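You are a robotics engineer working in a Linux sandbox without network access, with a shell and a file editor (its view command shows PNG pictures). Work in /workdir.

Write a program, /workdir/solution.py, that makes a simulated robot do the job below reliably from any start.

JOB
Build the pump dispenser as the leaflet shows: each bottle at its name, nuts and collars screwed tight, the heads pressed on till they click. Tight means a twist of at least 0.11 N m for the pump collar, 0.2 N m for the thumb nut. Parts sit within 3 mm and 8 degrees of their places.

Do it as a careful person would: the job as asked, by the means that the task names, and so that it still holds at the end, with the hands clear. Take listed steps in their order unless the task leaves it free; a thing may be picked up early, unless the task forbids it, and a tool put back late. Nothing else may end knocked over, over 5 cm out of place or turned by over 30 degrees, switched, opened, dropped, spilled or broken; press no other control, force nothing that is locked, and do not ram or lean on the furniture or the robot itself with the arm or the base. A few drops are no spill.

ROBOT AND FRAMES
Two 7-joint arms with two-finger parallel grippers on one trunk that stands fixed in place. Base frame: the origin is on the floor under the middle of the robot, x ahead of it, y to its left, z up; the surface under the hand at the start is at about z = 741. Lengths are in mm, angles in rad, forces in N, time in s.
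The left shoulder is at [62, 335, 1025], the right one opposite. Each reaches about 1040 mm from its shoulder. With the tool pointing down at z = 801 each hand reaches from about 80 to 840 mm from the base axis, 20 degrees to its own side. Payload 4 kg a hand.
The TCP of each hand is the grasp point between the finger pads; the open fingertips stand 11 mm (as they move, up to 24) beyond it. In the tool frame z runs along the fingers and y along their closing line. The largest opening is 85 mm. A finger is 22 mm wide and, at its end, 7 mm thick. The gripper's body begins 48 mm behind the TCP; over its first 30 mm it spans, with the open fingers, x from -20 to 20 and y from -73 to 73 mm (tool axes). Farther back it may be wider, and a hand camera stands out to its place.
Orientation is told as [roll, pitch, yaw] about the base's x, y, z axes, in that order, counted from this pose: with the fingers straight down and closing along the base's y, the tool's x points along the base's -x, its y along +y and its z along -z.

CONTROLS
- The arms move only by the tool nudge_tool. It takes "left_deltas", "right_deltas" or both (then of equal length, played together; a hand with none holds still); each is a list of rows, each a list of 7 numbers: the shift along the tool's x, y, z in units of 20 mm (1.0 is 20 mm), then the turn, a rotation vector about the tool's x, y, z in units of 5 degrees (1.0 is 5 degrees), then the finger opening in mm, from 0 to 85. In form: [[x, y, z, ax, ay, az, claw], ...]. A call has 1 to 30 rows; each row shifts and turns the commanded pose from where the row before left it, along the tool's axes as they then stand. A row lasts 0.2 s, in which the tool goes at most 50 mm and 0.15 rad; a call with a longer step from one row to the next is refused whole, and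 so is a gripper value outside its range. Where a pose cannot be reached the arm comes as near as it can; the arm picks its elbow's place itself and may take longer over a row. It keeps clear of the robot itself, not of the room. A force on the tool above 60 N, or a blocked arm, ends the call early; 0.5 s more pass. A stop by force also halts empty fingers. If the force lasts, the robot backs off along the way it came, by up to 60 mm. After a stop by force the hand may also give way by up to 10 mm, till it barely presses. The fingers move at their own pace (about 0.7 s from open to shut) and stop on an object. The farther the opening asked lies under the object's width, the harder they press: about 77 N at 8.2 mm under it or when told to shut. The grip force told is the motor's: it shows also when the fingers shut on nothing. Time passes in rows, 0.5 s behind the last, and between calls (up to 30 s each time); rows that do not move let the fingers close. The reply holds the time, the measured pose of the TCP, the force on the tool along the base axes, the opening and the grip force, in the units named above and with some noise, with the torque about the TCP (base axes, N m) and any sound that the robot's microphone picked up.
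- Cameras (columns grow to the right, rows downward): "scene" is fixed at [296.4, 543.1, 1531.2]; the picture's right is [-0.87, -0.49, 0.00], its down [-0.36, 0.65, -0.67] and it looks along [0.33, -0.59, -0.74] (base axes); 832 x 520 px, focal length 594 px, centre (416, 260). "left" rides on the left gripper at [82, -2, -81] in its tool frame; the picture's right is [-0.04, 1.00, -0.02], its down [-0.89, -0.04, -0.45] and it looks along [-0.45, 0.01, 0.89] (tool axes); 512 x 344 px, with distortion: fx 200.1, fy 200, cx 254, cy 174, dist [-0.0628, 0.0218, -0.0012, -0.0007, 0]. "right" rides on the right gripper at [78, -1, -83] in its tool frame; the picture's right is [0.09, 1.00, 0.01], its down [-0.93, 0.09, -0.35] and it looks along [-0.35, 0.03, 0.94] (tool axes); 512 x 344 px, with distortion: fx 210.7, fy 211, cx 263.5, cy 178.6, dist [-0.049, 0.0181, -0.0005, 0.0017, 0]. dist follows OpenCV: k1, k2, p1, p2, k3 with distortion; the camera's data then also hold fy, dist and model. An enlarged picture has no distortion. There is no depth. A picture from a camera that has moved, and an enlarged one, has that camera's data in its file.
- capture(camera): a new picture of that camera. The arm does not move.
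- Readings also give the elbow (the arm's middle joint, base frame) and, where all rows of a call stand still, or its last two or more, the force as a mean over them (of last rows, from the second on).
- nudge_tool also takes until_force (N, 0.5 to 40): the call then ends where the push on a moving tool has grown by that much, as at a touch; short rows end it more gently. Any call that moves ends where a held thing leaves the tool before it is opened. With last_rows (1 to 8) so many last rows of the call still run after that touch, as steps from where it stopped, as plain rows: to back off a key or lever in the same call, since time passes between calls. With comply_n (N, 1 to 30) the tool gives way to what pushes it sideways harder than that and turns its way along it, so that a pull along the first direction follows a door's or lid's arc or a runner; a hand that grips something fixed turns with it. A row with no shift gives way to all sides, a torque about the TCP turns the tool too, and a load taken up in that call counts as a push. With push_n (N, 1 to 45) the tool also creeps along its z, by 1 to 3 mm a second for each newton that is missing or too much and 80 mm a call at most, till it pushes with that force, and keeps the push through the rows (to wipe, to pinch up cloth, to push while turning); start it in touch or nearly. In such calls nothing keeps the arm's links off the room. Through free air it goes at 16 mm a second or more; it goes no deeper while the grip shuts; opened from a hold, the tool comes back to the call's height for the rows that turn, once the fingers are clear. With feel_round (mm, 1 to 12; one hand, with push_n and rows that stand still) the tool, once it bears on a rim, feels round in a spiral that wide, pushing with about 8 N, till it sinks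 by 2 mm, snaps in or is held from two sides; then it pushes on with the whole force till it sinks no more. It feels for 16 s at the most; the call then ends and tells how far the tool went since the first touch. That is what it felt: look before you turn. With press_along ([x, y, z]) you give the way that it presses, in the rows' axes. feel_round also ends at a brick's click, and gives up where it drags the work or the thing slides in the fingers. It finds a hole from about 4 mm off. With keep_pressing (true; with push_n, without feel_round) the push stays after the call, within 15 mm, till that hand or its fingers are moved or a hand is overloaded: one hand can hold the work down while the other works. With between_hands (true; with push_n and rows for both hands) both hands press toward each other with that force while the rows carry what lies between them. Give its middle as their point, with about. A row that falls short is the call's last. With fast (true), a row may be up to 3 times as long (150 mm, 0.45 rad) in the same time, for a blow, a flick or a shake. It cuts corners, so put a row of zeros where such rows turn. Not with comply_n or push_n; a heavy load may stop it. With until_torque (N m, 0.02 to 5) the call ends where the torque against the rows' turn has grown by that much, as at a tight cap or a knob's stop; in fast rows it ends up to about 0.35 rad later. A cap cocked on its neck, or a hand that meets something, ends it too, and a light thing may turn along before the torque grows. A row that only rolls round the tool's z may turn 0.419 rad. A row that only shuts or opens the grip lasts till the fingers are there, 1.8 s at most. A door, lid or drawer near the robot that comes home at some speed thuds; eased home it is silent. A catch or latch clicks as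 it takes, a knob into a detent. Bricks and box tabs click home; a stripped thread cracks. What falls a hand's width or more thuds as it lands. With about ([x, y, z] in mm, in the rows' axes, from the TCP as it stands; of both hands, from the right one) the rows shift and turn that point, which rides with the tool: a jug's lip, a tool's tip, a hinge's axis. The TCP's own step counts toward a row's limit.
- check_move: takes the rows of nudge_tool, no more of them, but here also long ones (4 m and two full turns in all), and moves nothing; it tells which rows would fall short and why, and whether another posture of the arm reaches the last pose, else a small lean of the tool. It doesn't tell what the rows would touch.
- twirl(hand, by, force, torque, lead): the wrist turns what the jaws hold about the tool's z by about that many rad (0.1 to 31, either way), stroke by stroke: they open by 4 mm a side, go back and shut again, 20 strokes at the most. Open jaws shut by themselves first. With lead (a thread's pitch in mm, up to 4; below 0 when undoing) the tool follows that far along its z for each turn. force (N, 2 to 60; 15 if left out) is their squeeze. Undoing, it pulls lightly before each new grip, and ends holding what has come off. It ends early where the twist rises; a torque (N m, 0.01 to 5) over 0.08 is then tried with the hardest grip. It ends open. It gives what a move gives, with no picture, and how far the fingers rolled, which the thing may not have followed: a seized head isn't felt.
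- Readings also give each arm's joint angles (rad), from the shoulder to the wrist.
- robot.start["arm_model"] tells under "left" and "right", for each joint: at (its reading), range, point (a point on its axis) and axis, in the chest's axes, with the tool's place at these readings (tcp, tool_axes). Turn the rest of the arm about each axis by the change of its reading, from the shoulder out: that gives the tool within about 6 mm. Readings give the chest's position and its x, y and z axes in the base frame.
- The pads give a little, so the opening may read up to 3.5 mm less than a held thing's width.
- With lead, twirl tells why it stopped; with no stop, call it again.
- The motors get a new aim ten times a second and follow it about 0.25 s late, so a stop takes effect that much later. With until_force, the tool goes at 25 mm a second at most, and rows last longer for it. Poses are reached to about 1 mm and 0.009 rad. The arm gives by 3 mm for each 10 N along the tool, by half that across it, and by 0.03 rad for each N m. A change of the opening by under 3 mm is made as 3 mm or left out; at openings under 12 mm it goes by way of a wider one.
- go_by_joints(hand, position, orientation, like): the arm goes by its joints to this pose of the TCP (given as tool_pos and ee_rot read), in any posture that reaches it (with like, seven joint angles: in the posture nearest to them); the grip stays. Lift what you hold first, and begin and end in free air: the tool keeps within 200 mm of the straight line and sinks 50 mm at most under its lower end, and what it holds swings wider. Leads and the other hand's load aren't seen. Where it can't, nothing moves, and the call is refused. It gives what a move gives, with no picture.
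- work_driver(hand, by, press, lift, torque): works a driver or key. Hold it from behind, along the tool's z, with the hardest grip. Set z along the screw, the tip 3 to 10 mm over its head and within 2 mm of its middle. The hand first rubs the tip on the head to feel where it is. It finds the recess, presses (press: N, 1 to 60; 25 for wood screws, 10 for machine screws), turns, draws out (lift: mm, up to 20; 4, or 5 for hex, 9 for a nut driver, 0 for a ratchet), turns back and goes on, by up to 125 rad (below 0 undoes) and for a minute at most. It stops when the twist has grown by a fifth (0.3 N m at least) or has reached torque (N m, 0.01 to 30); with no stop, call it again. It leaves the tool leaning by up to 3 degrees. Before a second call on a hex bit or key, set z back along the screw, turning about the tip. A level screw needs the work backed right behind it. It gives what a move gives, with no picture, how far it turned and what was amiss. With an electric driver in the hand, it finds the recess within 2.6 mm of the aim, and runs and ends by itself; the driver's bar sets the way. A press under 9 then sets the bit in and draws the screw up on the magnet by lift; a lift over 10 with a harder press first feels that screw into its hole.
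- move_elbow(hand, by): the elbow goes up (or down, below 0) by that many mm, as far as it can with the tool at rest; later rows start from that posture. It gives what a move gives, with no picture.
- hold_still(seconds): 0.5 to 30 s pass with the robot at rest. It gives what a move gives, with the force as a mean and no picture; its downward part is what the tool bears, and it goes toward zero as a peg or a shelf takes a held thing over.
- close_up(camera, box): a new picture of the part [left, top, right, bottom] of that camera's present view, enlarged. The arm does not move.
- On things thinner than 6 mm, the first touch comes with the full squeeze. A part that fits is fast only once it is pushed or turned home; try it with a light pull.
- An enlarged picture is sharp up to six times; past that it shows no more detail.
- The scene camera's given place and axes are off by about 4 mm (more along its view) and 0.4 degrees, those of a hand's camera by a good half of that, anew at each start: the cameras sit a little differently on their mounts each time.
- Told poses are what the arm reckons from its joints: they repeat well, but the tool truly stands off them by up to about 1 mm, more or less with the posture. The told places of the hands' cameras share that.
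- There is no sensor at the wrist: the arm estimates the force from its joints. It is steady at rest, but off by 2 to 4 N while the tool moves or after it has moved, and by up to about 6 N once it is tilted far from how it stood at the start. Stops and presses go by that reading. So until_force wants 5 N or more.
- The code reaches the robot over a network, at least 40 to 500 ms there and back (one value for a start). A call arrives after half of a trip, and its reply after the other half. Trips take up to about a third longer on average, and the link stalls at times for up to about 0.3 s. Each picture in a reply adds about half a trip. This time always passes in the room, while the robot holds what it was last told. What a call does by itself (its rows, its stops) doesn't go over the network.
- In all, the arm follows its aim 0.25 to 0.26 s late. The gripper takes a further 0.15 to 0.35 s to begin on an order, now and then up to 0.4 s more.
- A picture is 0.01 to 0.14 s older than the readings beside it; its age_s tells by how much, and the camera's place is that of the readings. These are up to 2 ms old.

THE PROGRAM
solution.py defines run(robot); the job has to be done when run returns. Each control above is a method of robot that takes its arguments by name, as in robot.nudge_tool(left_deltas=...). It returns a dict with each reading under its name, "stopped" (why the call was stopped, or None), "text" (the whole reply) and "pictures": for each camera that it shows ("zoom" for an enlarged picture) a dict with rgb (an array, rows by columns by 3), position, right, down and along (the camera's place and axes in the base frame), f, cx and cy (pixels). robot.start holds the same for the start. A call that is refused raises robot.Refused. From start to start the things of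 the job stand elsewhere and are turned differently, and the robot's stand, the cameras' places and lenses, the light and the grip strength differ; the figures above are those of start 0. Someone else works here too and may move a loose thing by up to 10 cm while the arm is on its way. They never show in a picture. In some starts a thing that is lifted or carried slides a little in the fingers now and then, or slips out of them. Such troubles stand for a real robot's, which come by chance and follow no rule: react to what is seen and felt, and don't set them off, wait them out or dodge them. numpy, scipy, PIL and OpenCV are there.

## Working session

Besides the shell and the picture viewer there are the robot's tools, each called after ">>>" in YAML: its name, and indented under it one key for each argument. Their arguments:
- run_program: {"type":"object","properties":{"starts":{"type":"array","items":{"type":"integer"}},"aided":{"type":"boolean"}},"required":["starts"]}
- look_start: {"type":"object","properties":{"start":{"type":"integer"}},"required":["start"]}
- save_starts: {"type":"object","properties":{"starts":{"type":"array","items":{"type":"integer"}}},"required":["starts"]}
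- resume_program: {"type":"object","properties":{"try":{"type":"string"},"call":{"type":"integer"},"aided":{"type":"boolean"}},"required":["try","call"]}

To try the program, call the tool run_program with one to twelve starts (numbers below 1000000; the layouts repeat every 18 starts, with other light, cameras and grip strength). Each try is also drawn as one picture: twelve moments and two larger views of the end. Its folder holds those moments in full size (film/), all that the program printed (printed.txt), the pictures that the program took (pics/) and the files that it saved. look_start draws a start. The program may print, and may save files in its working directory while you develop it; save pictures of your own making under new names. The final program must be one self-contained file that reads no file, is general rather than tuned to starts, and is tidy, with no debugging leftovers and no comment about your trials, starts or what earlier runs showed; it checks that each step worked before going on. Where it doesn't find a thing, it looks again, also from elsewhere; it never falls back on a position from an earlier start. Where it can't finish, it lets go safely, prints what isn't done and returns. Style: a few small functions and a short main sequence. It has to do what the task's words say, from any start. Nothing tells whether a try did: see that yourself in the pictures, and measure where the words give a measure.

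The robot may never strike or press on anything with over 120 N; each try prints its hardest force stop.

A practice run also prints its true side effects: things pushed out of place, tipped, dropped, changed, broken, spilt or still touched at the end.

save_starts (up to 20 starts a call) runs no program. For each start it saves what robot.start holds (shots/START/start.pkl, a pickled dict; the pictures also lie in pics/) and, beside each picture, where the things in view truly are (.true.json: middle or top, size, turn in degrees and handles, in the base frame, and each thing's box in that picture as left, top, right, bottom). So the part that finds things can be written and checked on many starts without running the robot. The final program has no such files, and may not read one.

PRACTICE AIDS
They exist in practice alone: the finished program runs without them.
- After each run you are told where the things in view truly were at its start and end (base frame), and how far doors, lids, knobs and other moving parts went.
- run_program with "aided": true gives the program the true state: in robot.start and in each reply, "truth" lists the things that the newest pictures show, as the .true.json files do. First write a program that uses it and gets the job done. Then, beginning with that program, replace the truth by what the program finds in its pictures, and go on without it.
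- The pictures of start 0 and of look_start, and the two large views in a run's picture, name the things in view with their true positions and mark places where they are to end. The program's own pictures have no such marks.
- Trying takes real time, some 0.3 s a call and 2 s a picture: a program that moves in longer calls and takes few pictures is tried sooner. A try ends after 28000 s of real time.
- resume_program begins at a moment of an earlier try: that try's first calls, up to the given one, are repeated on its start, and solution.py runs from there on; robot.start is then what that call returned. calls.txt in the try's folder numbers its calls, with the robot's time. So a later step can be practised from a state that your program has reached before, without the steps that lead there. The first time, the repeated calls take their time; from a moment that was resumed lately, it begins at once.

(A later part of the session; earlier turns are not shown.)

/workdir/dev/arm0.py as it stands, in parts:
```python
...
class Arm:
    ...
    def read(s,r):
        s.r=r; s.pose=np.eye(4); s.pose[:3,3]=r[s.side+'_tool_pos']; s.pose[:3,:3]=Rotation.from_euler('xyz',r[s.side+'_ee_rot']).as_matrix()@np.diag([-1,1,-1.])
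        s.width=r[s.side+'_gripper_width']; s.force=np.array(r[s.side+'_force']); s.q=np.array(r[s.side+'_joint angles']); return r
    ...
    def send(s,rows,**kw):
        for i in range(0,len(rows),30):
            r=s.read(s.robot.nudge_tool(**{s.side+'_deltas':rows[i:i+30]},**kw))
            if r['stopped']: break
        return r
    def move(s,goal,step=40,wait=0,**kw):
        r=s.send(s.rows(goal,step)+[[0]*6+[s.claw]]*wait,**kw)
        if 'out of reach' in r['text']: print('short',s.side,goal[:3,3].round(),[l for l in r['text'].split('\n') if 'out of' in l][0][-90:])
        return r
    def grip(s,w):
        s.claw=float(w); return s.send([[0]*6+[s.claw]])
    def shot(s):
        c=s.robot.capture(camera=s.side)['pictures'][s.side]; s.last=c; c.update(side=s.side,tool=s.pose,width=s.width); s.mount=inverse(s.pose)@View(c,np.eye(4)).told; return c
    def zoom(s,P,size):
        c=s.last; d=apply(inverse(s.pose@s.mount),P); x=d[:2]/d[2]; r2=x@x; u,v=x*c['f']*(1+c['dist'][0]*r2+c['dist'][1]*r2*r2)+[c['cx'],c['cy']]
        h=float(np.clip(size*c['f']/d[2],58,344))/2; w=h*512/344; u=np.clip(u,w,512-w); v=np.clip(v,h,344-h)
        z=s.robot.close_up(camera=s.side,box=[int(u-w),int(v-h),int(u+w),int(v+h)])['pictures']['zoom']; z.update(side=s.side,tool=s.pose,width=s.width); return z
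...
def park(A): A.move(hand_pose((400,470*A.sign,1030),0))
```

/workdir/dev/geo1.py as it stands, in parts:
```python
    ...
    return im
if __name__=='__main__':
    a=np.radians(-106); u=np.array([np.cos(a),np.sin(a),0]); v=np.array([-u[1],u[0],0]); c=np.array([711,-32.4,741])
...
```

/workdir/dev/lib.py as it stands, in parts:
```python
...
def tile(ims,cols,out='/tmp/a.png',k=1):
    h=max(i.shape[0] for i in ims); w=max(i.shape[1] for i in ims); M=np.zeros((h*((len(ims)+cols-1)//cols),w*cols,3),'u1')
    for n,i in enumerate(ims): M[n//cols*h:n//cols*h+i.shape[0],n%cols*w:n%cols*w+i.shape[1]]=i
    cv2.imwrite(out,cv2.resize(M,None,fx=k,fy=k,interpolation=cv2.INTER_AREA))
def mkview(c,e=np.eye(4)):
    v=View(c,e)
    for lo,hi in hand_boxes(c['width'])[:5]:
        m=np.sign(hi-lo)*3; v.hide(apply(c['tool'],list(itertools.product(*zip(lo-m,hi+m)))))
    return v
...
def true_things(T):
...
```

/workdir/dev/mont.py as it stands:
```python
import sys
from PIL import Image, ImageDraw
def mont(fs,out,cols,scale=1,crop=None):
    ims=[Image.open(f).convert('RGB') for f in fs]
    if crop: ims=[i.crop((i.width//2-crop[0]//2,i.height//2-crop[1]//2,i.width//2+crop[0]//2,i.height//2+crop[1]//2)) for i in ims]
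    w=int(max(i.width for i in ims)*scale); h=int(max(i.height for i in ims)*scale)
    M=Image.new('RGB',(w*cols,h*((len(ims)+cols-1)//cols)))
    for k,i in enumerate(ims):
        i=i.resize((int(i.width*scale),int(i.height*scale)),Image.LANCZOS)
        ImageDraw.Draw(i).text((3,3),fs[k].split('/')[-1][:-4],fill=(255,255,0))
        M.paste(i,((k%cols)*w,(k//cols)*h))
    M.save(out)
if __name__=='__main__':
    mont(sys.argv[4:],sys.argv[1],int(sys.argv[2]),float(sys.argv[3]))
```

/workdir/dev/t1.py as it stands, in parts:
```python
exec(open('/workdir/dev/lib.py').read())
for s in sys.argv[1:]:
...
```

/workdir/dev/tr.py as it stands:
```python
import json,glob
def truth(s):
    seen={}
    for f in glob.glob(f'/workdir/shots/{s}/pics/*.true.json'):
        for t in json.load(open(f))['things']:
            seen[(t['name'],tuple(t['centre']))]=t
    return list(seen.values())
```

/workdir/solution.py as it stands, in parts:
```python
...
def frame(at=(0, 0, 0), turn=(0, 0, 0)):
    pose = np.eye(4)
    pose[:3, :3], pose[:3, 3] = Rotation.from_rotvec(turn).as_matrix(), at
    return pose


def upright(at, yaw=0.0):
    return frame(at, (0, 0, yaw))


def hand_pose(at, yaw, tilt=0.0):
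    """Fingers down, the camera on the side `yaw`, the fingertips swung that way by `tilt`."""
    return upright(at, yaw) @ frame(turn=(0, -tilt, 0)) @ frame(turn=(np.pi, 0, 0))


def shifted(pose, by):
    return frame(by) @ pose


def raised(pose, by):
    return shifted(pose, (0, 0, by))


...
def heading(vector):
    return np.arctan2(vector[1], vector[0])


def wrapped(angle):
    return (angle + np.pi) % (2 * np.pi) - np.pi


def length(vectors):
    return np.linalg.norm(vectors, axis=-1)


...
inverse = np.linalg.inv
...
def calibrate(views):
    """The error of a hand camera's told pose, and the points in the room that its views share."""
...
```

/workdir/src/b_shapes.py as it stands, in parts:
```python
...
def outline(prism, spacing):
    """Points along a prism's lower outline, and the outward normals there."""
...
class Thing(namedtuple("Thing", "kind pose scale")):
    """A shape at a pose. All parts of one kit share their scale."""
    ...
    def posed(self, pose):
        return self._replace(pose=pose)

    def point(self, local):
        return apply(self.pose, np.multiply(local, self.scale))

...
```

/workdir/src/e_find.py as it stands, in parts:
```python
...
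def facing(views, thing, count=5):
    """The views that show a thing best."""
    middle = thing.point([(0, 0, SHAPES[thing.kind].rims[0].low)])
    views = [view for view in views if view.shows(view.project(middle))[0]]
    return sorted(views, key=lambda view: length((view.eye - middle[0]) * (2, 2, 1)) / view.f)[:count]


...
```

View /workdir/start0/pics/000_scene.png

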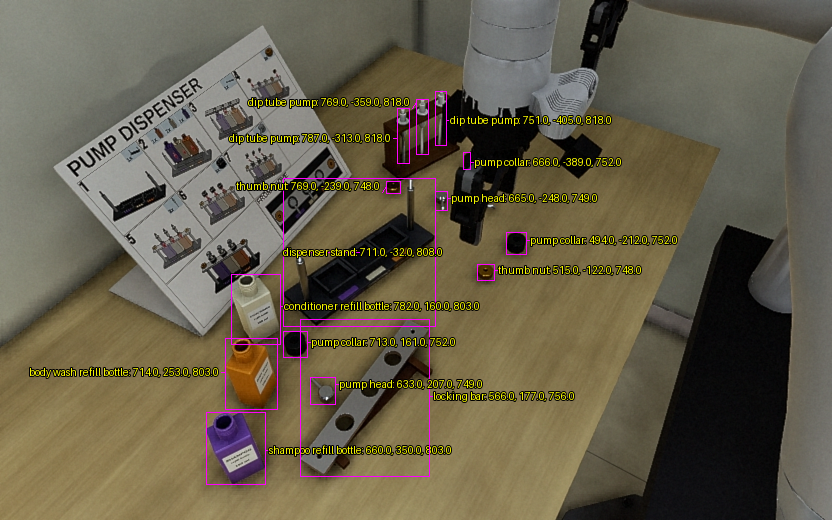

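```bash
cd /workdir && cat > dev/plan_view.py <<'E'
exec(open('/workdir/dev/lib.py').read())
def top(TT,label='',k=.5):
    im=np.full((int(680*k),int(1160*k),3),255,'u1')
    px=lambda p:np.round(np.c_[(580-p[:,1])*k,(1000-p[:,0])*k]).astype(np.int32)
    for s in (1,-1):
        cv2.circle(im,tuple(px(np.array([[60,330*s]]))[0]),int(k*np.sqrt(735**2-(880+309.5-1025)**2)),(200,200,255),1)
    col=dict(stand=(0,0,0),bottle=(200,0,200),bar=(120,120,120),nut=(0,140,255),pump=(255,0,0),collar=(0,0,0),head=(0,160,0),rack=(0,0,120))
    for t in TT:
        for pr in SHAPES[t.kind].solids: cv2.polylines(im,[px(t.point(outline(pr,2.0)[0]))],True,col[t.kind],1)
    cv2.putText(im,str(label),(5,20),0,.6,(0,0,255),2)
    return im
if __name__=='__main__':
    tile([top(true_things(truth(s)),s,.45) for s in range(18)],3)
    for t in truth(0): print(t)
E
python dev/plan_view.py
```

```text
{'name': 'dispenser stand', 'centre': [711.0, -32.0, 808.0], 'size': [279.0, 88.0, 134.0], 'yaw': -106.0, 'tilt': 0, 'foot_top_z': [741.0, 875.0], 'box': [144, 194, 268, 265]}
{'name': 'shampoo refill bottle', 'centre': [660.0, 350.0, 803.0], 'size': [48.0, 39.0, 124.0], 'yaw': -121.0, 'tilt': 0, 'foot_top_z': [741.0, 865.0], 'box': [346, 185, 390, 231]}
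{'name': 'dip tube pump', 'centre': [787.0, -313.0, 818.0], 'size': [24.0, 24.0, 129.0], 'yaw': -95.0, 'tilt': 0, 'foot_top_z': [754.0, 883.0], 'box': [87, 242, 122, 286]}
{'name': 'conditioner refill bottle', 'centre': [782.0, 160.0, 803.0], 'size': [48.0, 39.0, 124.0], 'yaw': -114.0, 'tilt': 0, 'foot_top_z': [741.0, 865.0], 'box': [273, 227, 301, 273]}
{'name': 'dip tube pump', 'centre': [769.0, -359.0, 818.0], 'size': [24.0, 24.0, 129.0], 'yaw': -54.0, 'tilt': 0, 'foot_top_z': [754.0, 883.0], 'box': [64, 238, 104, 282]}
{'name': 'body wash refill bottle', 'centre': [714.0, 253.0, 803.0], 'size': [48.0, 39.0, 124.0], 'yaw': -79.0, 'tilt': 0, 'foot_top_z': [741.0, 865.0], 'box': [309, 206, 338, 251]}
{'name': 'dip tube pump', 'centre': [751.0, -405.0, 818.0], 'size': [24.0, 24.0, 129.0], 'yaw': 135.0, 'tilt': 0, 'foot_top_z': [754.0, 883.0], 'box': [40, 234, 86, 277]}
{'name': 'locking bar', 'centre': [566.0, 177.0, 756.0], 'size': [273.0, 39.0, 8.0], 'yaw': 87.0, 'tilt': 0, 'foot_top_z': [752.0, 761.0], 'box': [235, 158, 354, 176]}
{'name': 'pump collar', 'centre': [713.0, 161.0, 752.0], 'size': [34.0, 34.0, 22.0], 'yaw': -94.0, 'tilt': 0, 'foot_top_z': [741.0, 763.0], 'box': [279, 210, 293, 224]}
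{'name': 'pump head', 'centre': [665.0, -248.0, 749.0], 'size': [24.0, 49.0, 17.0], 'yaw': -147.0, 'tilt': 0, 'foot_top_z': [741.0, 758.0], 'box': [120, 202, 136, 215]}
{'name': 'pump collar', 'centre': [494.0, -212.0, 752.0], 'size': [34.0, 34.0, 22.0], 'yaw': -114.0, 'tilt': 0, 'foot_top_z': [741.0, 763.0], 'box': [109, 136, 131, 153]}
{'name': 'pump head', 'centre': [586.0, -272.0, 749.0], 'size': [24.0, 49.0, 17.0], 'yaw': -64.0, 'tilt': 0, 'foot_top_z': [741.0, 758.0], 'box': [101, 174, 120, 190]}
{'name': 'pump collar', 'centre': [666.0, -389.0, 752.0], 'size': [34.0, 34.0, 22.0], 'yaw': -101.0, 'tilt': 0, 'foot_top_z': [741.0, 763.0], 'box': [68, 202, 87, 217]}
{'name': 'pump head', 'centre': [633.0, 207.0, 749.0], 'size': [24.0, 49.0, 17.0], 'yaw': 74.0, 'tilt': 0, 'foot_top_z': [741.0, 758.0], 'box': [301, 180, 311, 198]}
{'name': 'thumb nut', 'centre': [769.0, -239.0, 748.0], 'size': [28.0, 28.0, 14.0], 'yaw': -106.0, 'tilt': 0, 'foot_top_z': [741.0, 756.0], 'box': [138, 232, 149, 242]}
{'name': 'thumb nut', 'centre': [515.0, -122.0, 748.0], 'size': [28.0, 28.0, 14.0], 'yaw': -97.0, 'tilt': 0, 'foot_top_z': [741.0, 756.0], 'box': [155, 145, 169, 157]}
```

View /tmp/a.png

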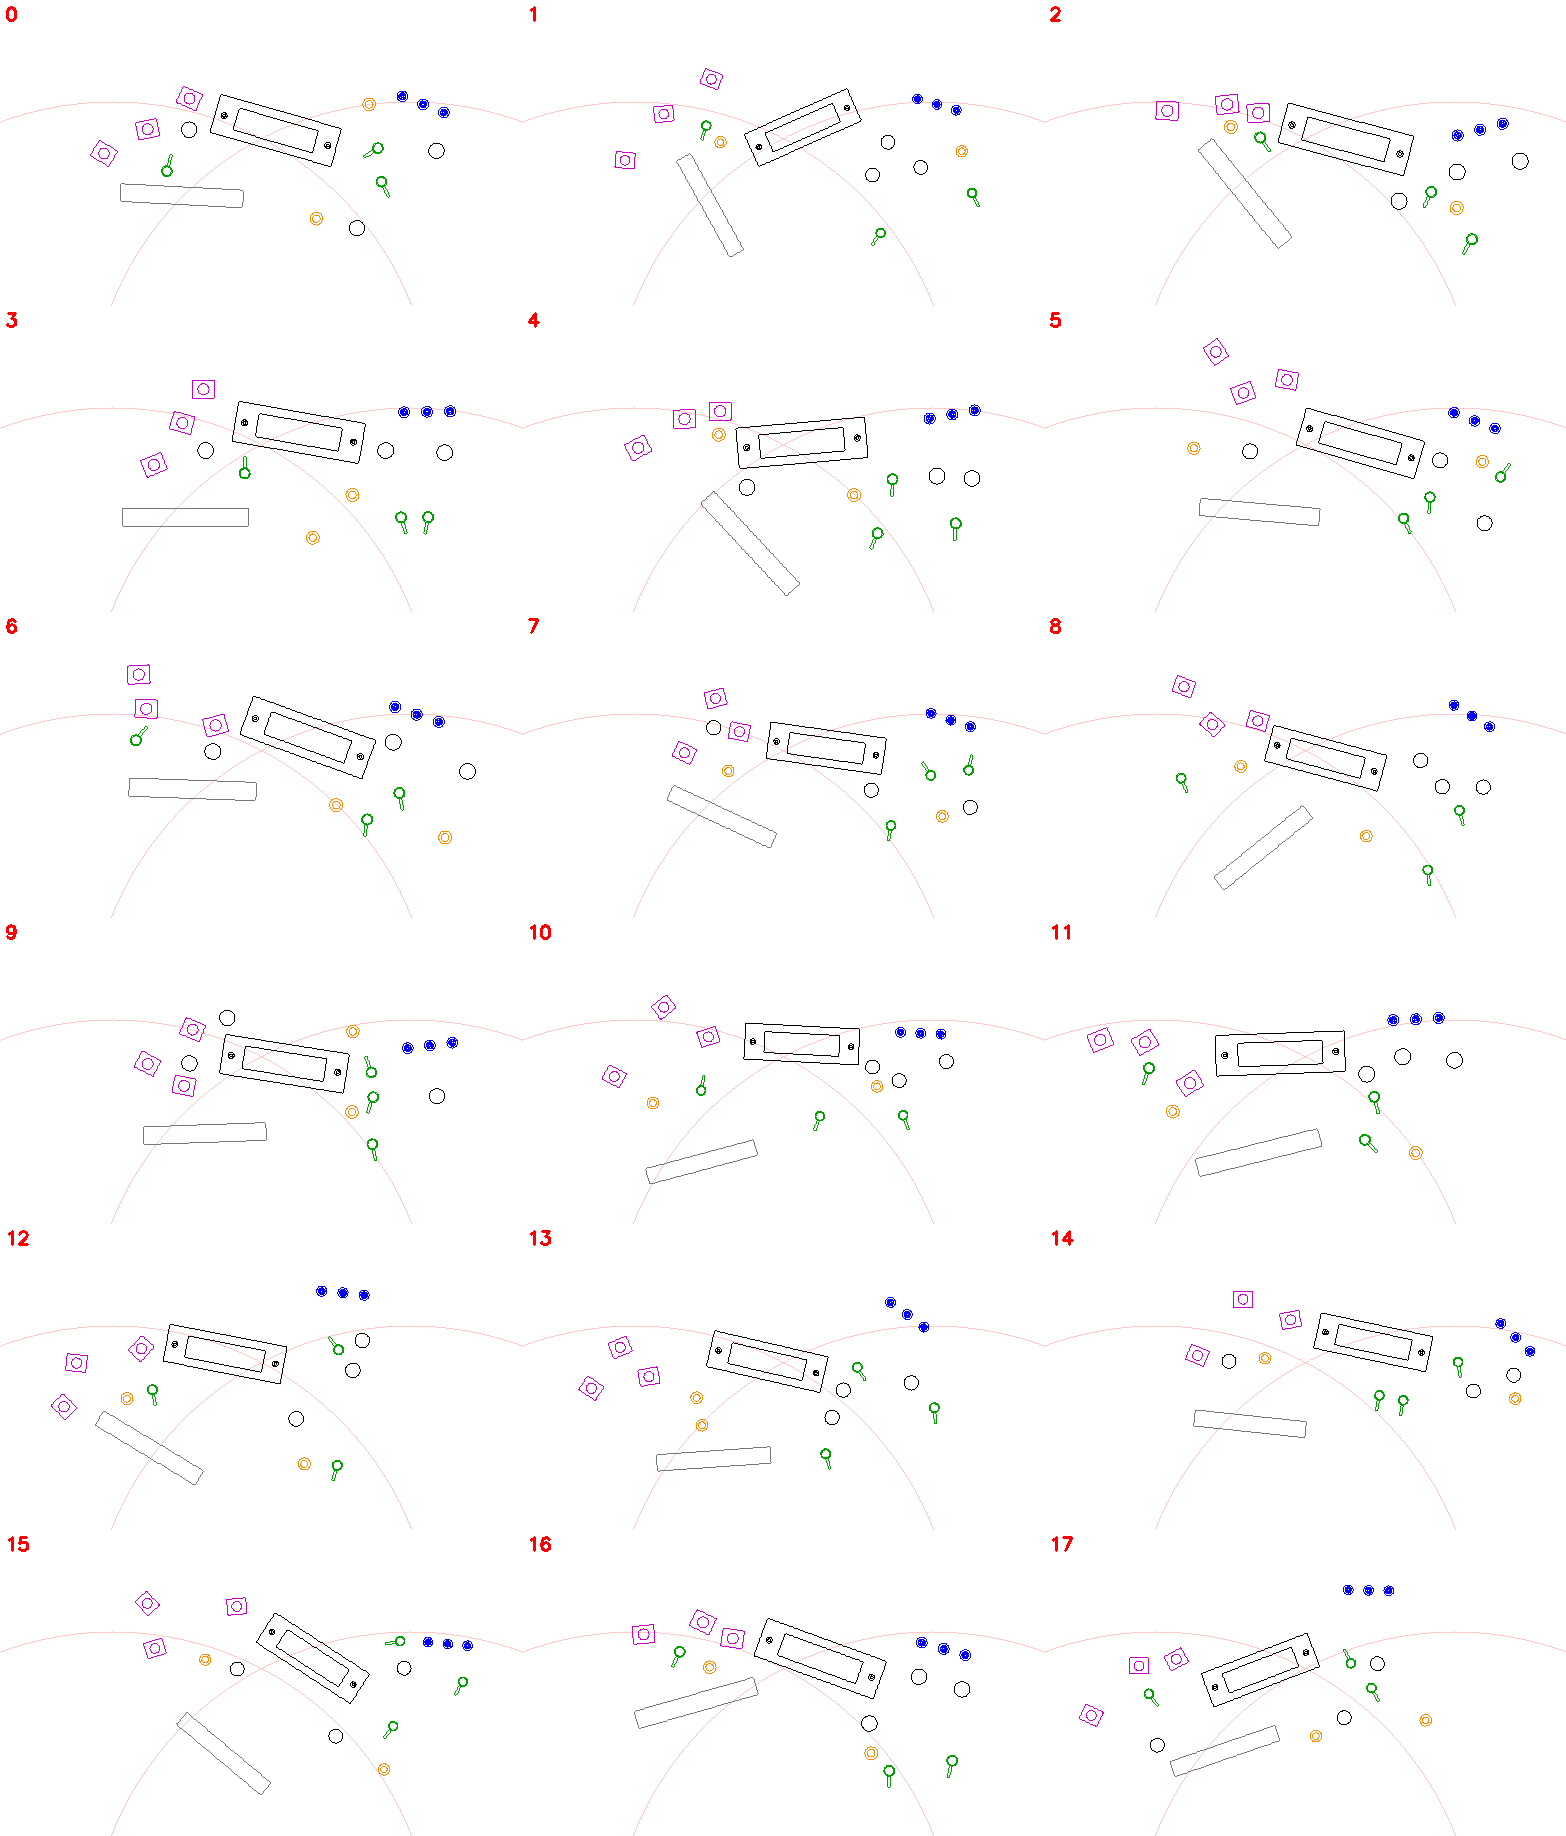

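```bash
cd /workdir && python - <<'E'
import pickle,numpy as np
s=pickle.load(open('shots/11/start.pkl','rb'))
print(s.keys())
for side in('left','right'):
    m=s['arm_model'][side]
    print(m if not isinstance(m,dict) else {k:v for k,v in m.items()})
E
python - <<'E'
import sys; sys.path.insert(0,'/workdir/dev')
from tr import truth
for t in truth(11): print(t['name'],t['centre'],t['size'],t['yaw'],t['tilt'])
E
cat dev/base0.py | head -60; ls runs/008_start16; tail -5 runs/008_start16/calls.txt
```

```text
dict_keys(['stopped', 'text', 'time_s', 'left_tool_pos', 'left_ee_rot', 'left_force', 'left_moment', 'left_gripper_width', 'left_grip_force', 'left_joint angles', 'left_elbow', 'right_tool_pos', 'right_ee_rot', 'right_force', 'right_moment', 'right_gripper_width', 'right_grip_force', 'right_joint angles', 'right_elbow', 'chest position', 'chest axes', 'pictures', 'arm_model'])
{'at': [-0.0473, 0.57247, -0.73985, 1.31685, 0.38537, 1.39452, 2.46336], 'range': [[-3.05433, 3.05433], [-2.19911, 2.19911], [-3.05433, 3.05433], [0.03491, 2.53073], [-3.05433, 3.05433], [-2.04204, 2.04204], [-3.05433, 3.05433]], 'point': [[60.0, 330.0, -128.4], [59.7, 335.4, 0.0], [173.3, 347.1, 176.8], [283.8, 347.7, 356.0], [440.3, 214.2, 321.6], [521.4, 148.7, 303.0], [521.7, 149.3, 135.5]], 'axis': [[0.0, 0.0, -1.0], [-0.0474, 0.9989, 0.0], [0.5411, 0.0257, 0.8405], [0.531, 0.7646, -0.3652], [0.7671, -0.6169, -0.1761], [0.6274, 0.7787, 0.0051], [0.0027, 0.0044, -1.0]], 'slides': [False, False, False, False, False, False, False], 'tcp': [522.1, 150.0, -6.5], 'tool_axes': [[-1.0, 0.0, -0.0027], [-0.0001, 1.0, 0.0044], [0.0027, 0.0044, -1.0]]}
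{'at': [-0.79186, 0.66061, -1.51983, 1.60256, 0.66078, 1.5139, 2.38307], 'range': [[-3.05433, 3.05433], [-2.19911, 2.19911], [-3.05433, 3.05433], [0.03491, 2.53073], [-3.05433, 3.05433], [-2.04204, 2.04204], [-3.05433, 3.05433]], 'point': [[60.0, -330.0, -128.4], [56.2, -333.8, 0.0], [142.3, -430.1, 166.1], [229.7, -518.2, 336.2], [377.5, -371.3, 328.3], [454.2, -298.4, 322.4], [454.1, -298.2, 154.9]], 'axis': [[0.0, 0.0, 1.0], [0.7116, 0.7026, 0.0], [-0.4311, 0.4366, -0.7896], [-0.5178, 0.597, 0.6128], [-0.7249, -0.6865, 0.0563], [-0.6876, 0.7261, 0.0001], [-0.0004, -0.0005, 1.0]], 'slides': [False, False, False, False, False, False, False], 'tcp': [454.2, -298.1, 12.9], 'tool_axes': [[-1.0, 0.0003, -0.0004], [0.0003, 1.0, 0.0005], [0.0004, 0.0005, -1.0]]}
dispenser stand [700.0, 56.0, 804.0] [287.0, 90.0, 137.0] -88.0 0
shampoo refill bottle [725.0, 357.0, 799.0] [49.0, 40.0, 127.0] 120.0 0
dip tube pump [774.0, -195.0, 815.0] [24.0, 24.0, 133.0] -27.0 0
conditioner refill bottle [634.0, 257.0, 799.0] [49.0, 40.0, 127.0] 122.0 0
dip tube pump [776.0, -245.0, 815.0] [24.0, 24.0, 133.0] 101.0 0
body wash refill bottle [730.0, 456.0, 799.0] [49.0, 40.0, 127.0] -68.0 0
dip tube pump [779.0, -296.0, 815.0] [24.0, 24.0, 133.0] 116.0 0
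locking bar [480.0, 104.0, 751.0] [280.0, 40.0, 8.0] -76.0 0
pump collar [654.0, -136.0, 747.0] [35.0, 35.0, 22.0] -82.0 0
pump head [499.0, -141.0, 744.0] [24.0, 51.0, 17.0] -46.0 0
pump collar [693.0, -216.0, 747.0] [35.0, 35.0, 22.0] -58.0 0
pump head [655.0, 352.0, 744.0] [24.0, 51.0, 17.0] -109.0 0
pump collar [685.0, -331.0, 747.0] [35.0, 35.0, 22.0] -101.0 0
pump head [591.0, -156.0, 744.0] [24.0, 51.0, 17.0] -76.0 0
thumb nut [571.0, 295.0, 743.0] [29.0, 29.0, 15.0] -101.0 0
thumb nut [479.0, -245.0, 743.0] [29.0, 29.0, 15.0] -103.0 0
import numpy as np, cv2, pickle
from scipy.spatial.transform import Rotation as Rot
DOWN = np.diag([-1.0, 1.0, -1.0])
def rot_of(rpy): return Rot.from_euler('xyz', rpy).as_matrix() @ DOWN
class Arm:
    def __init__(s, robot, side):
        s.robot, s.side = robot, side
        s.take(robot.start); s.claw = min(85, s.width)
    def take(s, r):
        s.r = r
        s.p = np.array(r[s.side+'_tool_pos']); s.R = rot_of(r[s.side+'_ee_rot']); s.width = r[s.side+'_gripper_width']
        s.F = np.array(r[s.side+'_force']); s.q=np.array(r[s.side+'_joint angles'])
        return r
    def rows(s, p, R, step=40, turn=0.14):
        rv = Rot.from_matrix(s.R.T @ R).as_rotvec()
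        n = int(max(1, np.ceil(np.linalg.norm(p - s.p)/step), np.ceil(np.linalg.norm(rv)/turn)))
        out = []; Rc = s.R
        for i in range(n):
            out.append([*(Rc.T @ (p - s.p)/n/20), *(np.degrees(rv)/n/5), s.claw])
            Rc = Rc @ Rot.from_rotvec(rv/n).as_matrix()
        return [[float(v) for v in r] for r in out]
    def send(s, rows, **kw):
        for i in range(0, len(rows), 30):
            r = s.take(s.robot.nudge_tool(**{s.side+'_deltas': rows[i:i+30]}, **kw))
            if r['stopped']: print('STOP', r['stopped']); break
        return r
    def go(s, p, R=None, step=40, **kw):
        return s.send(s.rows(np.array(p, float), s.R if R is None else R, step), **kw)
def proj(c, P):
    d=np.asarray(P,float)-c['position']; x=d@c['right']/(d@c['along']); y=d@c['down']/(d@c['along'])
    if 'dist' in c:
        k1,k2,p1,p2,k3=c['dist']; r2=x*x+y*y; g=1+k1*r2+k2*r2*r2
        x,y=x*g+2*p1*x*y+p2*(r2+2*x*x), y*g+p1*(r2+2*y*y)+2*p2*x*y
    return np.stack([c['cx']+c['f']*x, c['cy']+c.get('fy',c['f'])*y],-1)
def zoom(robot,name,c,P,k):
    u,v=proj(c,P); h,w=c['rgb'].shape[:2]
    return robot.close_up(camera=name, box=[int(max(0,u-w/2/k)),int(max(0,v-h/2/k)),int(min(w,u+w/2/k)),int(min(h,v+h/2/k))])['pictures']['zoom']
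import time
def ori(yaw,tilt=0): # yaw: direction of camera side; tilt>0: fingers point toward the camera side
    return Rot.from_euler('ZY',[yaw,-tilt]).as_matrix() @ np.diag([1.,-1,-1])
calls.txt
film
film.png
log.txt
pics
pics.pkl
printed.txt
solution.py
30 40.6 s nudge_tool
31 40.9 s close_up
32 43.0 s nudge_tool
33 43.4 s close_up
34 43.9 s capture
```

```bash
cd /workdir && cat > dev/mkexp.py <<'E'
exec(open('/workdir/dev/lib.py').read())
s=sys.argv[1]
T,S=pickle.load(open(f'/workdir/data/survey_{s}.pkl','rb')); T=truth(s); TT=true_things(T)
V=[];E={}
for side in ('left','right'):
    e,p=calibrate([mkview(c) for c in S if c['side']==side]); V+=[mkview(c,e) for c in S if c['side']==side]; E[side]=e.round(6).tolist()
st,sh=fit(TT[0],facing(V,TT[0],10),(4,4,3,0,0,3,3),4); k=st.scale
out={'stand':st}
for n,t in zip(T[1:],TT[1:]):
    c,sh=fit(t._replace(scale=k),facing(V,t),ON_TABLE,2)
    name=n['name'].split()[0] if t.kind=='bottle' else t.kind+str(sum(o.kind==t.kind for o in out.values()))
    out[name]=c; print(name,c.at,c.at-t.at,sh,file=sys.stderr)
print('ERR=',E)
print('TH={'+','.join(f'"{n}":Thing("{t.kind}",upright({t.at.round(2).tolist()},{t.yaw:.4f}),{k:.4f})' for n,t in out.items())+'}')
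E
python dev/mkexp.py 11 > dev/exp11.py
cat > dev/exp_base.py <<'E'
np.set_printoptions(precision=2,suppress=True,linewidth=200)
def say(A,label):
    r=A.r; t=r['text']
    extra=[l for l in t.split('\n') if l and not any(l.startswith(p) for p in ('time_s','left_','right_','chest'))]
    print(label,'t%.0f'%r['time_s'],A.pose[:3,3],'w',A.width,'g',r[A.side+'_grip_force'],'F',A.force,'M',r[A.side+'_moment'],r['stopped'],extra)
def tru(robot,*names):
    for t in robot.capture(camera='scene')['truth']:
        if any(n in t['name'] for n in names): print('   true',t['name'],t['centre'],t['yaw'],t['tilt'],t['foot_top_z'],{k:v for k,v in t.items() if k not in('name','centre','yaw','tilt','foot_top_z','box','size')})
def outward(A,p): return heading(p-A.shoulder)
def settle(A,goal):
    A.move(goal,wait=3)
    if length(A.pose[:3,3]-goal[:3,3])>.3: A.move(goal,wait=3)
def take(A,t,z,yaw,tilt,opening,width=0):
    g=hand_pose(t.point((0,0,z)),yaw,tilt); A.claw=float(opening)
    A.move(shifted(A.pose,(0,0,max(0,1040-A.pose[2,3]))))
    A.move(shifted(g,(0,0,1040-g[2,3]))); settle(A,raised(g,50)); A.move(g,step=10,wait=2); say(A,'at'); A.grip(width); A.send([[0]*6+[A.claw]]*3); say(A,'shut')
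    held=inverse(A.pose)@t.pose
    A.move(raised(g,30),step=10); A.move(shifted(g,(0,0,1040-g[2,3])),wait=3); say(A,'up')
    return held
E
cat > dev/e1.py <<'E'
def run(robot):
    L=Arm(robot,'left'); R=Arm(robot,'right'); park(R)
    st=TH['stand']
    for name,x in (('conditioner',0),('shampoo',-60),('body',60)):
        b=TH[name]; goal=st.pose@frame((x*st.scale,0,13*st.scale))
        if abs(wrapped(b.yaw-st.yaw))>np.pi/2: b=b.posed(b.pose@frame(turn=(0,0,np.pi)))
        yaw=outward(L,goal[:3,3])+wrapped(b.yaw-st.yaw)
        held=take(L,b,119,yaw,.35,45)
        G=goal@inverse(held)
        L.move(shifted(G,(0,0,1040-G[2,3]))); settle(L,raised(G,25)); say(L,'over')
        L.shot(); L.zoom(goal[:3,3]+(0,0,70),160)
        L.move(raised(G,-4),step=3,until_force=8); say(L,'down'); print('goal z',G[2,3])
        L.read(robot.hold_still(seconds=1)); say(L,'still')
        L.grip(45); say(L,'open'); L.move(raised(L.pose,60)); tru(robot,name,'stand'); print('want',goal[:3,3])
E
cat > dev/exp.sh <<'E'
#!/bin/bash
cd /workdir; cat src/[a-e]_*.py dev/arm0.py dev/exp$1.py dev/exp_base.py dev/$2.py > solution.py
E
chmod +x dev/exp.sh; dev/exp.sh 11 e1
```

```text
shampoo [723.2  358.76 734.99] [-1.8   1.76 -0.51] 0.7371134020618557
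pump0 [ 772.96 -193.15  747.8 ] [-1.04  1.85 -0.7 ] 0.6704288939051919
conditioner [633.28 257.61 734.73] [-0.72  0.61 -0.77] 0.8261327713382508
pump1 [ 775.84 -244.13  747.94] [-0.16  0.87 -0.56] 0.6058558558558559
body [729.34 456.55 734.75] [-0.66  0.55 -0.75] 0.6678023850085179
pump2 [ 778.68 -294.87  747.88] [-0.32  1.13 -0.62] 0.6441048034934498
bar0 [480.26 105.34 746.62] [ 0.26  1.34 -0.38] 0.854587869362364
collar0 [ 653.27 -135.65  734.74] [-0.73  0.35 -1.26] 0.8280961182994455
head0 [ 507.28 -131.26  735.73] [-1.08  0.69  0.23] 0.58125
collar1 [ 693.09 -215.16  735.02] [ 0.09  0.84 -0.98] 0.8133086876155268
head1 [666.72 348.2  735.11] [-0.59  0.44 -0.39] 0.4630021141649049
collar2 [ 684.29 -330.18  734.45] [-0.71  0.82 -1.55] 0.7785977859778598
head2 [ 602.83 -151.4   735.01] [-0.81  1.45 -0.49] 0.5054466230936819
nut0 [570.83 295.85 735.21] [-0.17  0.85 -0.29] 0.8333333333333334
nut1 [ 478.27 -244.28  734.79] [-0.73  0.72 -0.71] 0.8080568720379147
```

>>> run_program:
  starts: [11]
  aided: true

```text
start 11: the program ran to its end; ended at 93 s after 58 calls; force stops 0; side effects: none; picture: runs/012_start11/film.png
truly, at the start (base frame, mm): dispenser stand middle [700.0, 56.0, 804.0], turned -88.0 degrees; shampoo refill bottle middle [725.0, 357.0, 799.0], turned 120.0 degrees; dip tube pump middle [774.0, -195.0, 815.0], turned -27.0 degrees; conditioner refill bottle middle [634.0, 257.0, 799.0], turned 122.0 degrees; dip tube pump middle [776.0, -245.0, 815.0], turned 101.0 degrees; body wash refill bottle middle [730.0, 456.0, 799.0], turned -68.0 degrees; dip tube pump middle [779.0, -296.0, 815.0], turned 116.0 degrees; locking bar middle [480.0, 104.0, 751.0], turned -76.0 degrees; pump collar middle [654.0, -136.0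, 747.0], turned -82.0 degrees; pump head middle [499.0, -141.0, 744.0], turned -46.0 degrees; pump collar middle [693.0, -216.0, 747.0], turned -58.0 degrees; pump head middle [655.0, 352.0, 744.0], turned -109.0 degrees; pump collar middle [685.0, -331.0, 747.0], turned -101.0 degrees; pump head middle [591.0, -156.0, 744.0], turned -76.0 degrees; thumb nut middle [571.0, 295.0, 743.0], turned -101.0 degrees; thumb nut middle [479.0, -245.0, 743.0], turned -103.0 degrees
truly, at the end (base frame, mm): dispenser stand middle [700.0, 56.0, 804.0], turned -88.0 degrees; shampoo refill bottle middle [698.0, 120.0, 814.0], turned 93.0 degrees; dip tube pump middle [774.0, -195.0, 815.0], turned -27.0 degrees; conditioner refill bottle middle [700.0, 56.0, 814.0], turned 92.0 degrees; dip tube pump middle [776.0, -245.0, 815.0], turned 101.0 degrees; body wash refill bottle middle [703.0, -7.0, 814.0], turned -87.0 degrees; dip tube pump middle [779.0, -296.0, 815.0], turned 116.0 degrees; locking bar middle [480.0, 104.0, 751.0], turned -76.0 degrees; pump collar middle [654.0, -136.0, 747.0], turned -82.0 degrees; pump head middle [499.0, -141.0, 744.0], turned -46.0 degrees; pump collar middle [693.0, -216.0, 747.0], turned -58.0 degrees; pump head middle [655.0, 352.0, 744.0], turned -109.0 degrees; pump collar middle [685.0, -331.0, 747.0], turned -101.0 degrees; pump head middle [591.0, -156.0, 744.0], turned -76.0 degrees; thumb nut middle [571.0, 295.0, 743.0], turned -101.0 degrees; thumb nut middle [479.0, -245.0, 743.0], turned -103.0 degrees
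of: [3.665, -3.665]"]
down t60 [696.  120.2 877.1] w 24.6 g 54.7 F [-0.5 -1.3  1.9] M [-0.01, -0.02, 0.17] stopped in row 10 (left hand): the force on the tool changed by as much as was asked; the commanded pose now lies on the row's line, as far along as the tool got ["left joints allow a turn about the tool's z of: [3.665, -3.665]", "stopped in row 10 (left hand): the force on the tool changed by as much as was asked; the commanded pose now lies on the row's line, as far along as the tool got"]
goal z 875.476
still t61 [696.1 120.7 877.2] w 24.6 g 54.4 F [-0.4 -2.4  1.6] M [-0.14, -0.01, 0.17] None []
open t62 [696.5 121.  877.5] w 45.2 g 0.2 F [ 0.6 -0.5  0.2] M [0.03, -0.01, 0.09] None ["left joints allow a turn about the tool's z of: [3.665, -3.665]"]
   true dispenser stand [700.0, 56.0, 804.0] -88.0 0 [735.0, 873.0] {}
   true shampoo refill bottle [698.0, 120.0, 814.0] 93.0 0 [750.0, 878.0] {}
want [697.35 120.72 747.87]
at t72 [728.5 456.4 861.5] w 45.2 g 0.0 F [ 0.1 -1.1  1.3] M [0.14, -0.12, 0.14] None ["left joints allow a turn about the tool's z of: [3.316, -4.014]"]
shut t76 [728.4 456.6 862.3] w 25.0 g 54.9 F [ 0.  -0.4  3.4] M [0.11, -0.16, 0.08] None ["left joints allow a turn about the tool's z of: [3.316, -4.014]"]
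up t79 [ 728.   456.3 1039.9] w 25.0 g 54.8 F [ 0.2 -0.1 -0.7] M [0.07, -0.14, -0.01] None ["left joints allow a turn about the tool's z of: [2.967, -3.84]"]
over t85 [701.9  -6.2 901. ] w 25.0 g 54.3 F [ 1.5 -1.1 -0.5] M [0.19, 0.08, 0.09] None ["left joints allow a turn about the tool's z of: [3.491, -3.491]"]
down t88 [701.5  -7.3 877.3] w 25.0 g 55.1 F [ 0.8 -1.3  1. ] M [0.07, -0.12, 0.16] stopped in row 10 (left hand): the force on the tool changed by as much as was asked; the commanded pose now lies on the row's line, as far along as the tool got ["left joints allow a turn about the tool's z of: [3.491, -3.491]", "stopped in row 10 (left hand): the force on the tool changed by as much as was asked; the commanded pose now lies on the row's line, as far along as the tool got"]
goal z 875.4159999999998
still t90 [701.6  -6.9 877.4] w 25.0 g 54.6 F [ 0.3 -2.2  0.7] M [-0.06, -0.13, 0.18] None []
open t92 [701.1  -6.3 877.1] w 45.6 g 0.0 F [ 0.  -1.   0.8] M [0.17, -0.18, 0.21] None ["left joints allow a turn about the tool's z of: [3.491, -3.491]"]
   true dispenser stand [700.0, 56.0, 804.0] -88.0 0 [735.0, 873.0] {}
   true body wash refill bottle [703.0, -7.0, 814.0] -87.0 0 [750.0, 878.0] {}
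want [702.27  -6.62 747.87]
```

```bash
cd /workdir && sed -i "s/for p in ('time_s','left_','right_','chest'))\]/for p in ('time_s','left_','right_','chest','left joints','right joints','stopped in'))]/; s/r\['stopped'\],extra/(r['stopped'] or '')[:90],extra/" dev/exp_base.py
cat > dev/e2.py <<'E'
def run(robot):
    L=Arm(robot,'left'); R=Arm(robot,'right'); L.claw=45.
    st=TH['stand']; k=st.scale
    b=TH['bar0']; goal=st.pose@frame((0,0,108.5*k))
    held=take(L,b,8/k+14,b.yaw,0,60)
    G=goal@inverse(held)
    L.move(shifted(G,(0,0,1000-G[2,3]))); settle(L,raised(G,35)); say(L,'over')
    L.shot(); L.zoom(goal[:3,3],160)
    L.move(raised(G,-4),step=3,until_force=8); say(L,'down'); print('goal z',G[2,3])
    L.read(robot.hold_still(seconds=1)); say(L,'still')
    L.grip(55); say(L,'open'); L.move(raised(L.pose,60)); tru(robot,'bar','stand'); print('want',goal[:3,3])
    b=TH['nut0']; goal=st.pose@frame((-116*k,0,129*k))
    held=take(L,b,24,0,0,50)
    G=hand_pose(goal[:3,3]+(0,0,24*k),-.4)
    L.move(shifted(G,(0,0,1000-G[2,3]))); settle(L,raised(G,8)); say(L,'over')
    L.shot(); L.zoom(goal[:3,3],60)
    L.move(raised(G,-14),step=2,until_force=6); say(L,'down'); print('goal z',G[2,3])
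    L.read(robot.hold_still(seconds=1)); say(L,'still'); L.zoom(goal[:3,3],60); tru(robot,'nut')
E
dev/exp.sh 11 e2; tail -2 runs/012_start11/calls.txt
```

```text
57 92.4 s nudge_tool
58 92.5 s capture
```

>>> resume_program:
  try: "012_start11"
  call: 57
  aided: true

```text
start 11: the program ran to its end; ended at 149 s after 37 calls; force stops 0; side effects: pd nut0 is still touched; picture: runs/013_start11/film.png
truly, at the start (base frame, mm): dispenser stand middle [700.0, 56.0, 804.0], turned -88.0 degrees; shampoo refill bottle middle [725.0, 357.0, 799.0], turned 120.0 degrees; dip tube pump middle [774.0, -195.0, 815.0], turned -27.0 degrees; conditioner refill bottle middle [634.0, 257.0, 799.0], turned 122.0 degrees; dip tube pump middle [776.0, -245.0, 815.0], turned 101.0 degrees; body wash refill bottle middle [730.0, 456.0, 799.0], turned -68.0 degrees; dip tube pump middle [779.0, -296.0, 815.0], turned 116.0 degrees; locking bar middle [480.0, 104.0, 751.0], turned -76.0 degrees; pump collar middle [654.0, -136.0, 747.0], turned -82.0 degrees; pump head middle [499.0, -141.0, 744.0], turned -46.0 degrees; pump collar middle [693.0, -216.0, 747.0], turned -58.0 degrees; pump head middle [655.0, 352.0, 744.0], turned -109.0 degrees; pump collar middle [685.0, -331.0, 747.0], turned -101.0 degrees; pump head middle [591.0, -156.0, 744.0], turned -76.0 degrees; thumb nut middle [571.0, 295.0, 743.0], turned -101.0 degrees; thumb nut middle [479.0, -245.0, 743.0], turned -103.0 degrees
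truly, at the end (base frame, mm): dispenser stand middle [700.0, 56.0, 804.0], turned -88.0 degrees; shampoo refill bottle middle [697.0, 120.0, 814.0], turned 93.0 degrees; dip tube pump middle [774.0, -195.0, 815.0], turned -27.0 degrees; conditioner refill bottle middle [699.0, 57.0, 814.0], turned 93.0 degrees; dip tube pump middle [776.0, -245.0, 815.0], turned 101.0 degrees; body wash refill bottle middle [702.0, -7.0, 814.0], turned -87.0 degrees; dip tube pump middle [779.0, -296.0, 815.0], turned 116.0 degrees; locking bar middle [700.0, 57.0, 856.0], turned -87.0 degrees; pump collar middle [654.0, -136.0, 747.0], turned -82.0 degrees; pump head middle [499.0, -141.0, 744.0], turned -46.0 degrees; pump collar middle [693.0, -216.0, 747.0], turned -58.0 degrees; pump head middle [655.0, 352.0, 744.0], turned -109.0 degrees; pump collar middle [685.0, -331.0, 747.0], turned -101.0 degrees; pump head middle [591.0, -156.0, 744.0], turned -76.0 degrees; thumb nut middle [695.0, 179.0, 873.0], turned -125.0 degrees; thumb nut middle [479.0, -245.0, 743.0], turned -103.0 degrees
at t102 [480.6 105.5 769.2] w 60.5 g 0.1 F [ 0.2 -1.6  0.6] M [0.24, -0.04, 0.17]  []
shut t105 [480.7 105.3 769.4] w 40.6 g 54.1 F [-0.4 -1.   2.8] M [0.34, -0.08, 0.22]  []
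up t109 [ 479.3  105.9 1040.4] w 40.6 g 53.5 F [ 0.  -0.9 -1. ] M [0.08, -0.09, 0.09]  []
short left [ 700.   57. 1000.] : row 6 (row 6: joint 4 at its end (1 is at the shoulder); short by 20.0 mm and 0.017 rad)
over t114 [700.3  56.7 907. ] w 40.6 g 53.6 F [-0.6 -1.4 -1.4] M [0.14, -0.15, 0.1]  []
down t118 [700.4  57.2 873.6] w 40.6 g 53.9 F [-0.2 -0.7  2.3] M [0.09, 0.02, 0.24] stopped in row 13 (left hand): the force on the tool changed by as much as was asked; the  []
goal z 872.0669999999999
still t120 [700.4  57.2 873.6] w 40.6 g 53.5 F [-0.1 -0.7  2. ] M [0.11, 0.01, 0.26]  []
open t121 [700.4  57.2 873.6] w 55.8 g 0.0 F [ 0.1 -0.9  2.1] M [0.02, -0.01, 0.23]  []
   true dispenser stand [700.0, 56.0, 804.0] -88.0 0 [735.0, 873.0] {}
   true locking bar [701.0, 57.0, 856.0] -88.0 0 [851.0, 860.0] {}
want [699.81  57.05 849.29]
short left [ 700.   57. 1040.] can: row 1 (row 1: joint 4 at its end (1 is at the shoulder); short by 9.0 mm and 0.0 rad)
at t132 [570.6 295.5 761.1] w 50.3 g 0.1 F [-0.4 -1.3  0. ] M [0.15, -0.06, 0.3]  []
shut t136 [570.7 295.5 761.4] w 28.1 g 54.4 F [-0.4 -1.3  0.1] M [0.14, -0.07, 0.32]  []
up t139 [ 571.5  295.  1040.2] w 28.1 g 55.1 F [ 0.5  0.1 -0.4] M [0.06, 0.07, 0.03]  []
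over t144 [695.3 180.1 904.8] w 28.1 g 54.4 F [ 1.  -1.   0.8] M [0.08, -0.03, 0.18]  []
down t147 [694.8 179.5 891.4] w 28.1 g 54.4 F [ 0.2 -2.8  1. ] M [0.19, -0.04, 0.2] stopped in row 10 (left hand): the force on the tool changed by as much as was asked; the  []
goal z 896.546
still t148 [694.9 179.5 891.4] w 28.1 g 54.7 F [-2.1 -3.3  1.4] M [0.2, -0.06, 0.21]  []
   true thumb nut [695.0, 179.0, 873.0] -125.0 0 [866.0, 881.0] {}
   true thumb nut [479.0, -245.0, 743.0] -103.0 0 [735.0, 750.0] {}
```

```bash
cd /workdir && cat > dev/e3.py <<'E'
def run(robot):
    L=Arm(robot,'left'); R=Arm(robot,'right'); L.claw=0.
    for i in range(4):
        L.read(robot.twirl(hand='left',by=[3,25,25,25][i],force=15,torque=.3,lead=1.5)); say(L,'twirl'); tru(robot,'nut'); print(L.q)
        if 'twist' in L.r['text']: break
    L.shot()
E
dev/exp.sh 11 e3; tail -3 runs/013_start11/calls.txt; python dev/mont.py /tmp/a.png 3 1 runs/013_start11/pics/*left.png runs/013_start11/pics/*zoom.png; ls runs/013_start11/pics
```

```text
92 148.5 s hold_still
93 148.6 s close_up
94 148.8 s capture
090_left.json
090_left.png
091_zoom.json
091_zoom.png
097_scene.json
097_scene.png
113_left.json
113_left.png
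114_zoom.json
114_zoom.png
117_zoom.json
117_zoom.png
118_scene.json
118_scene.png
```

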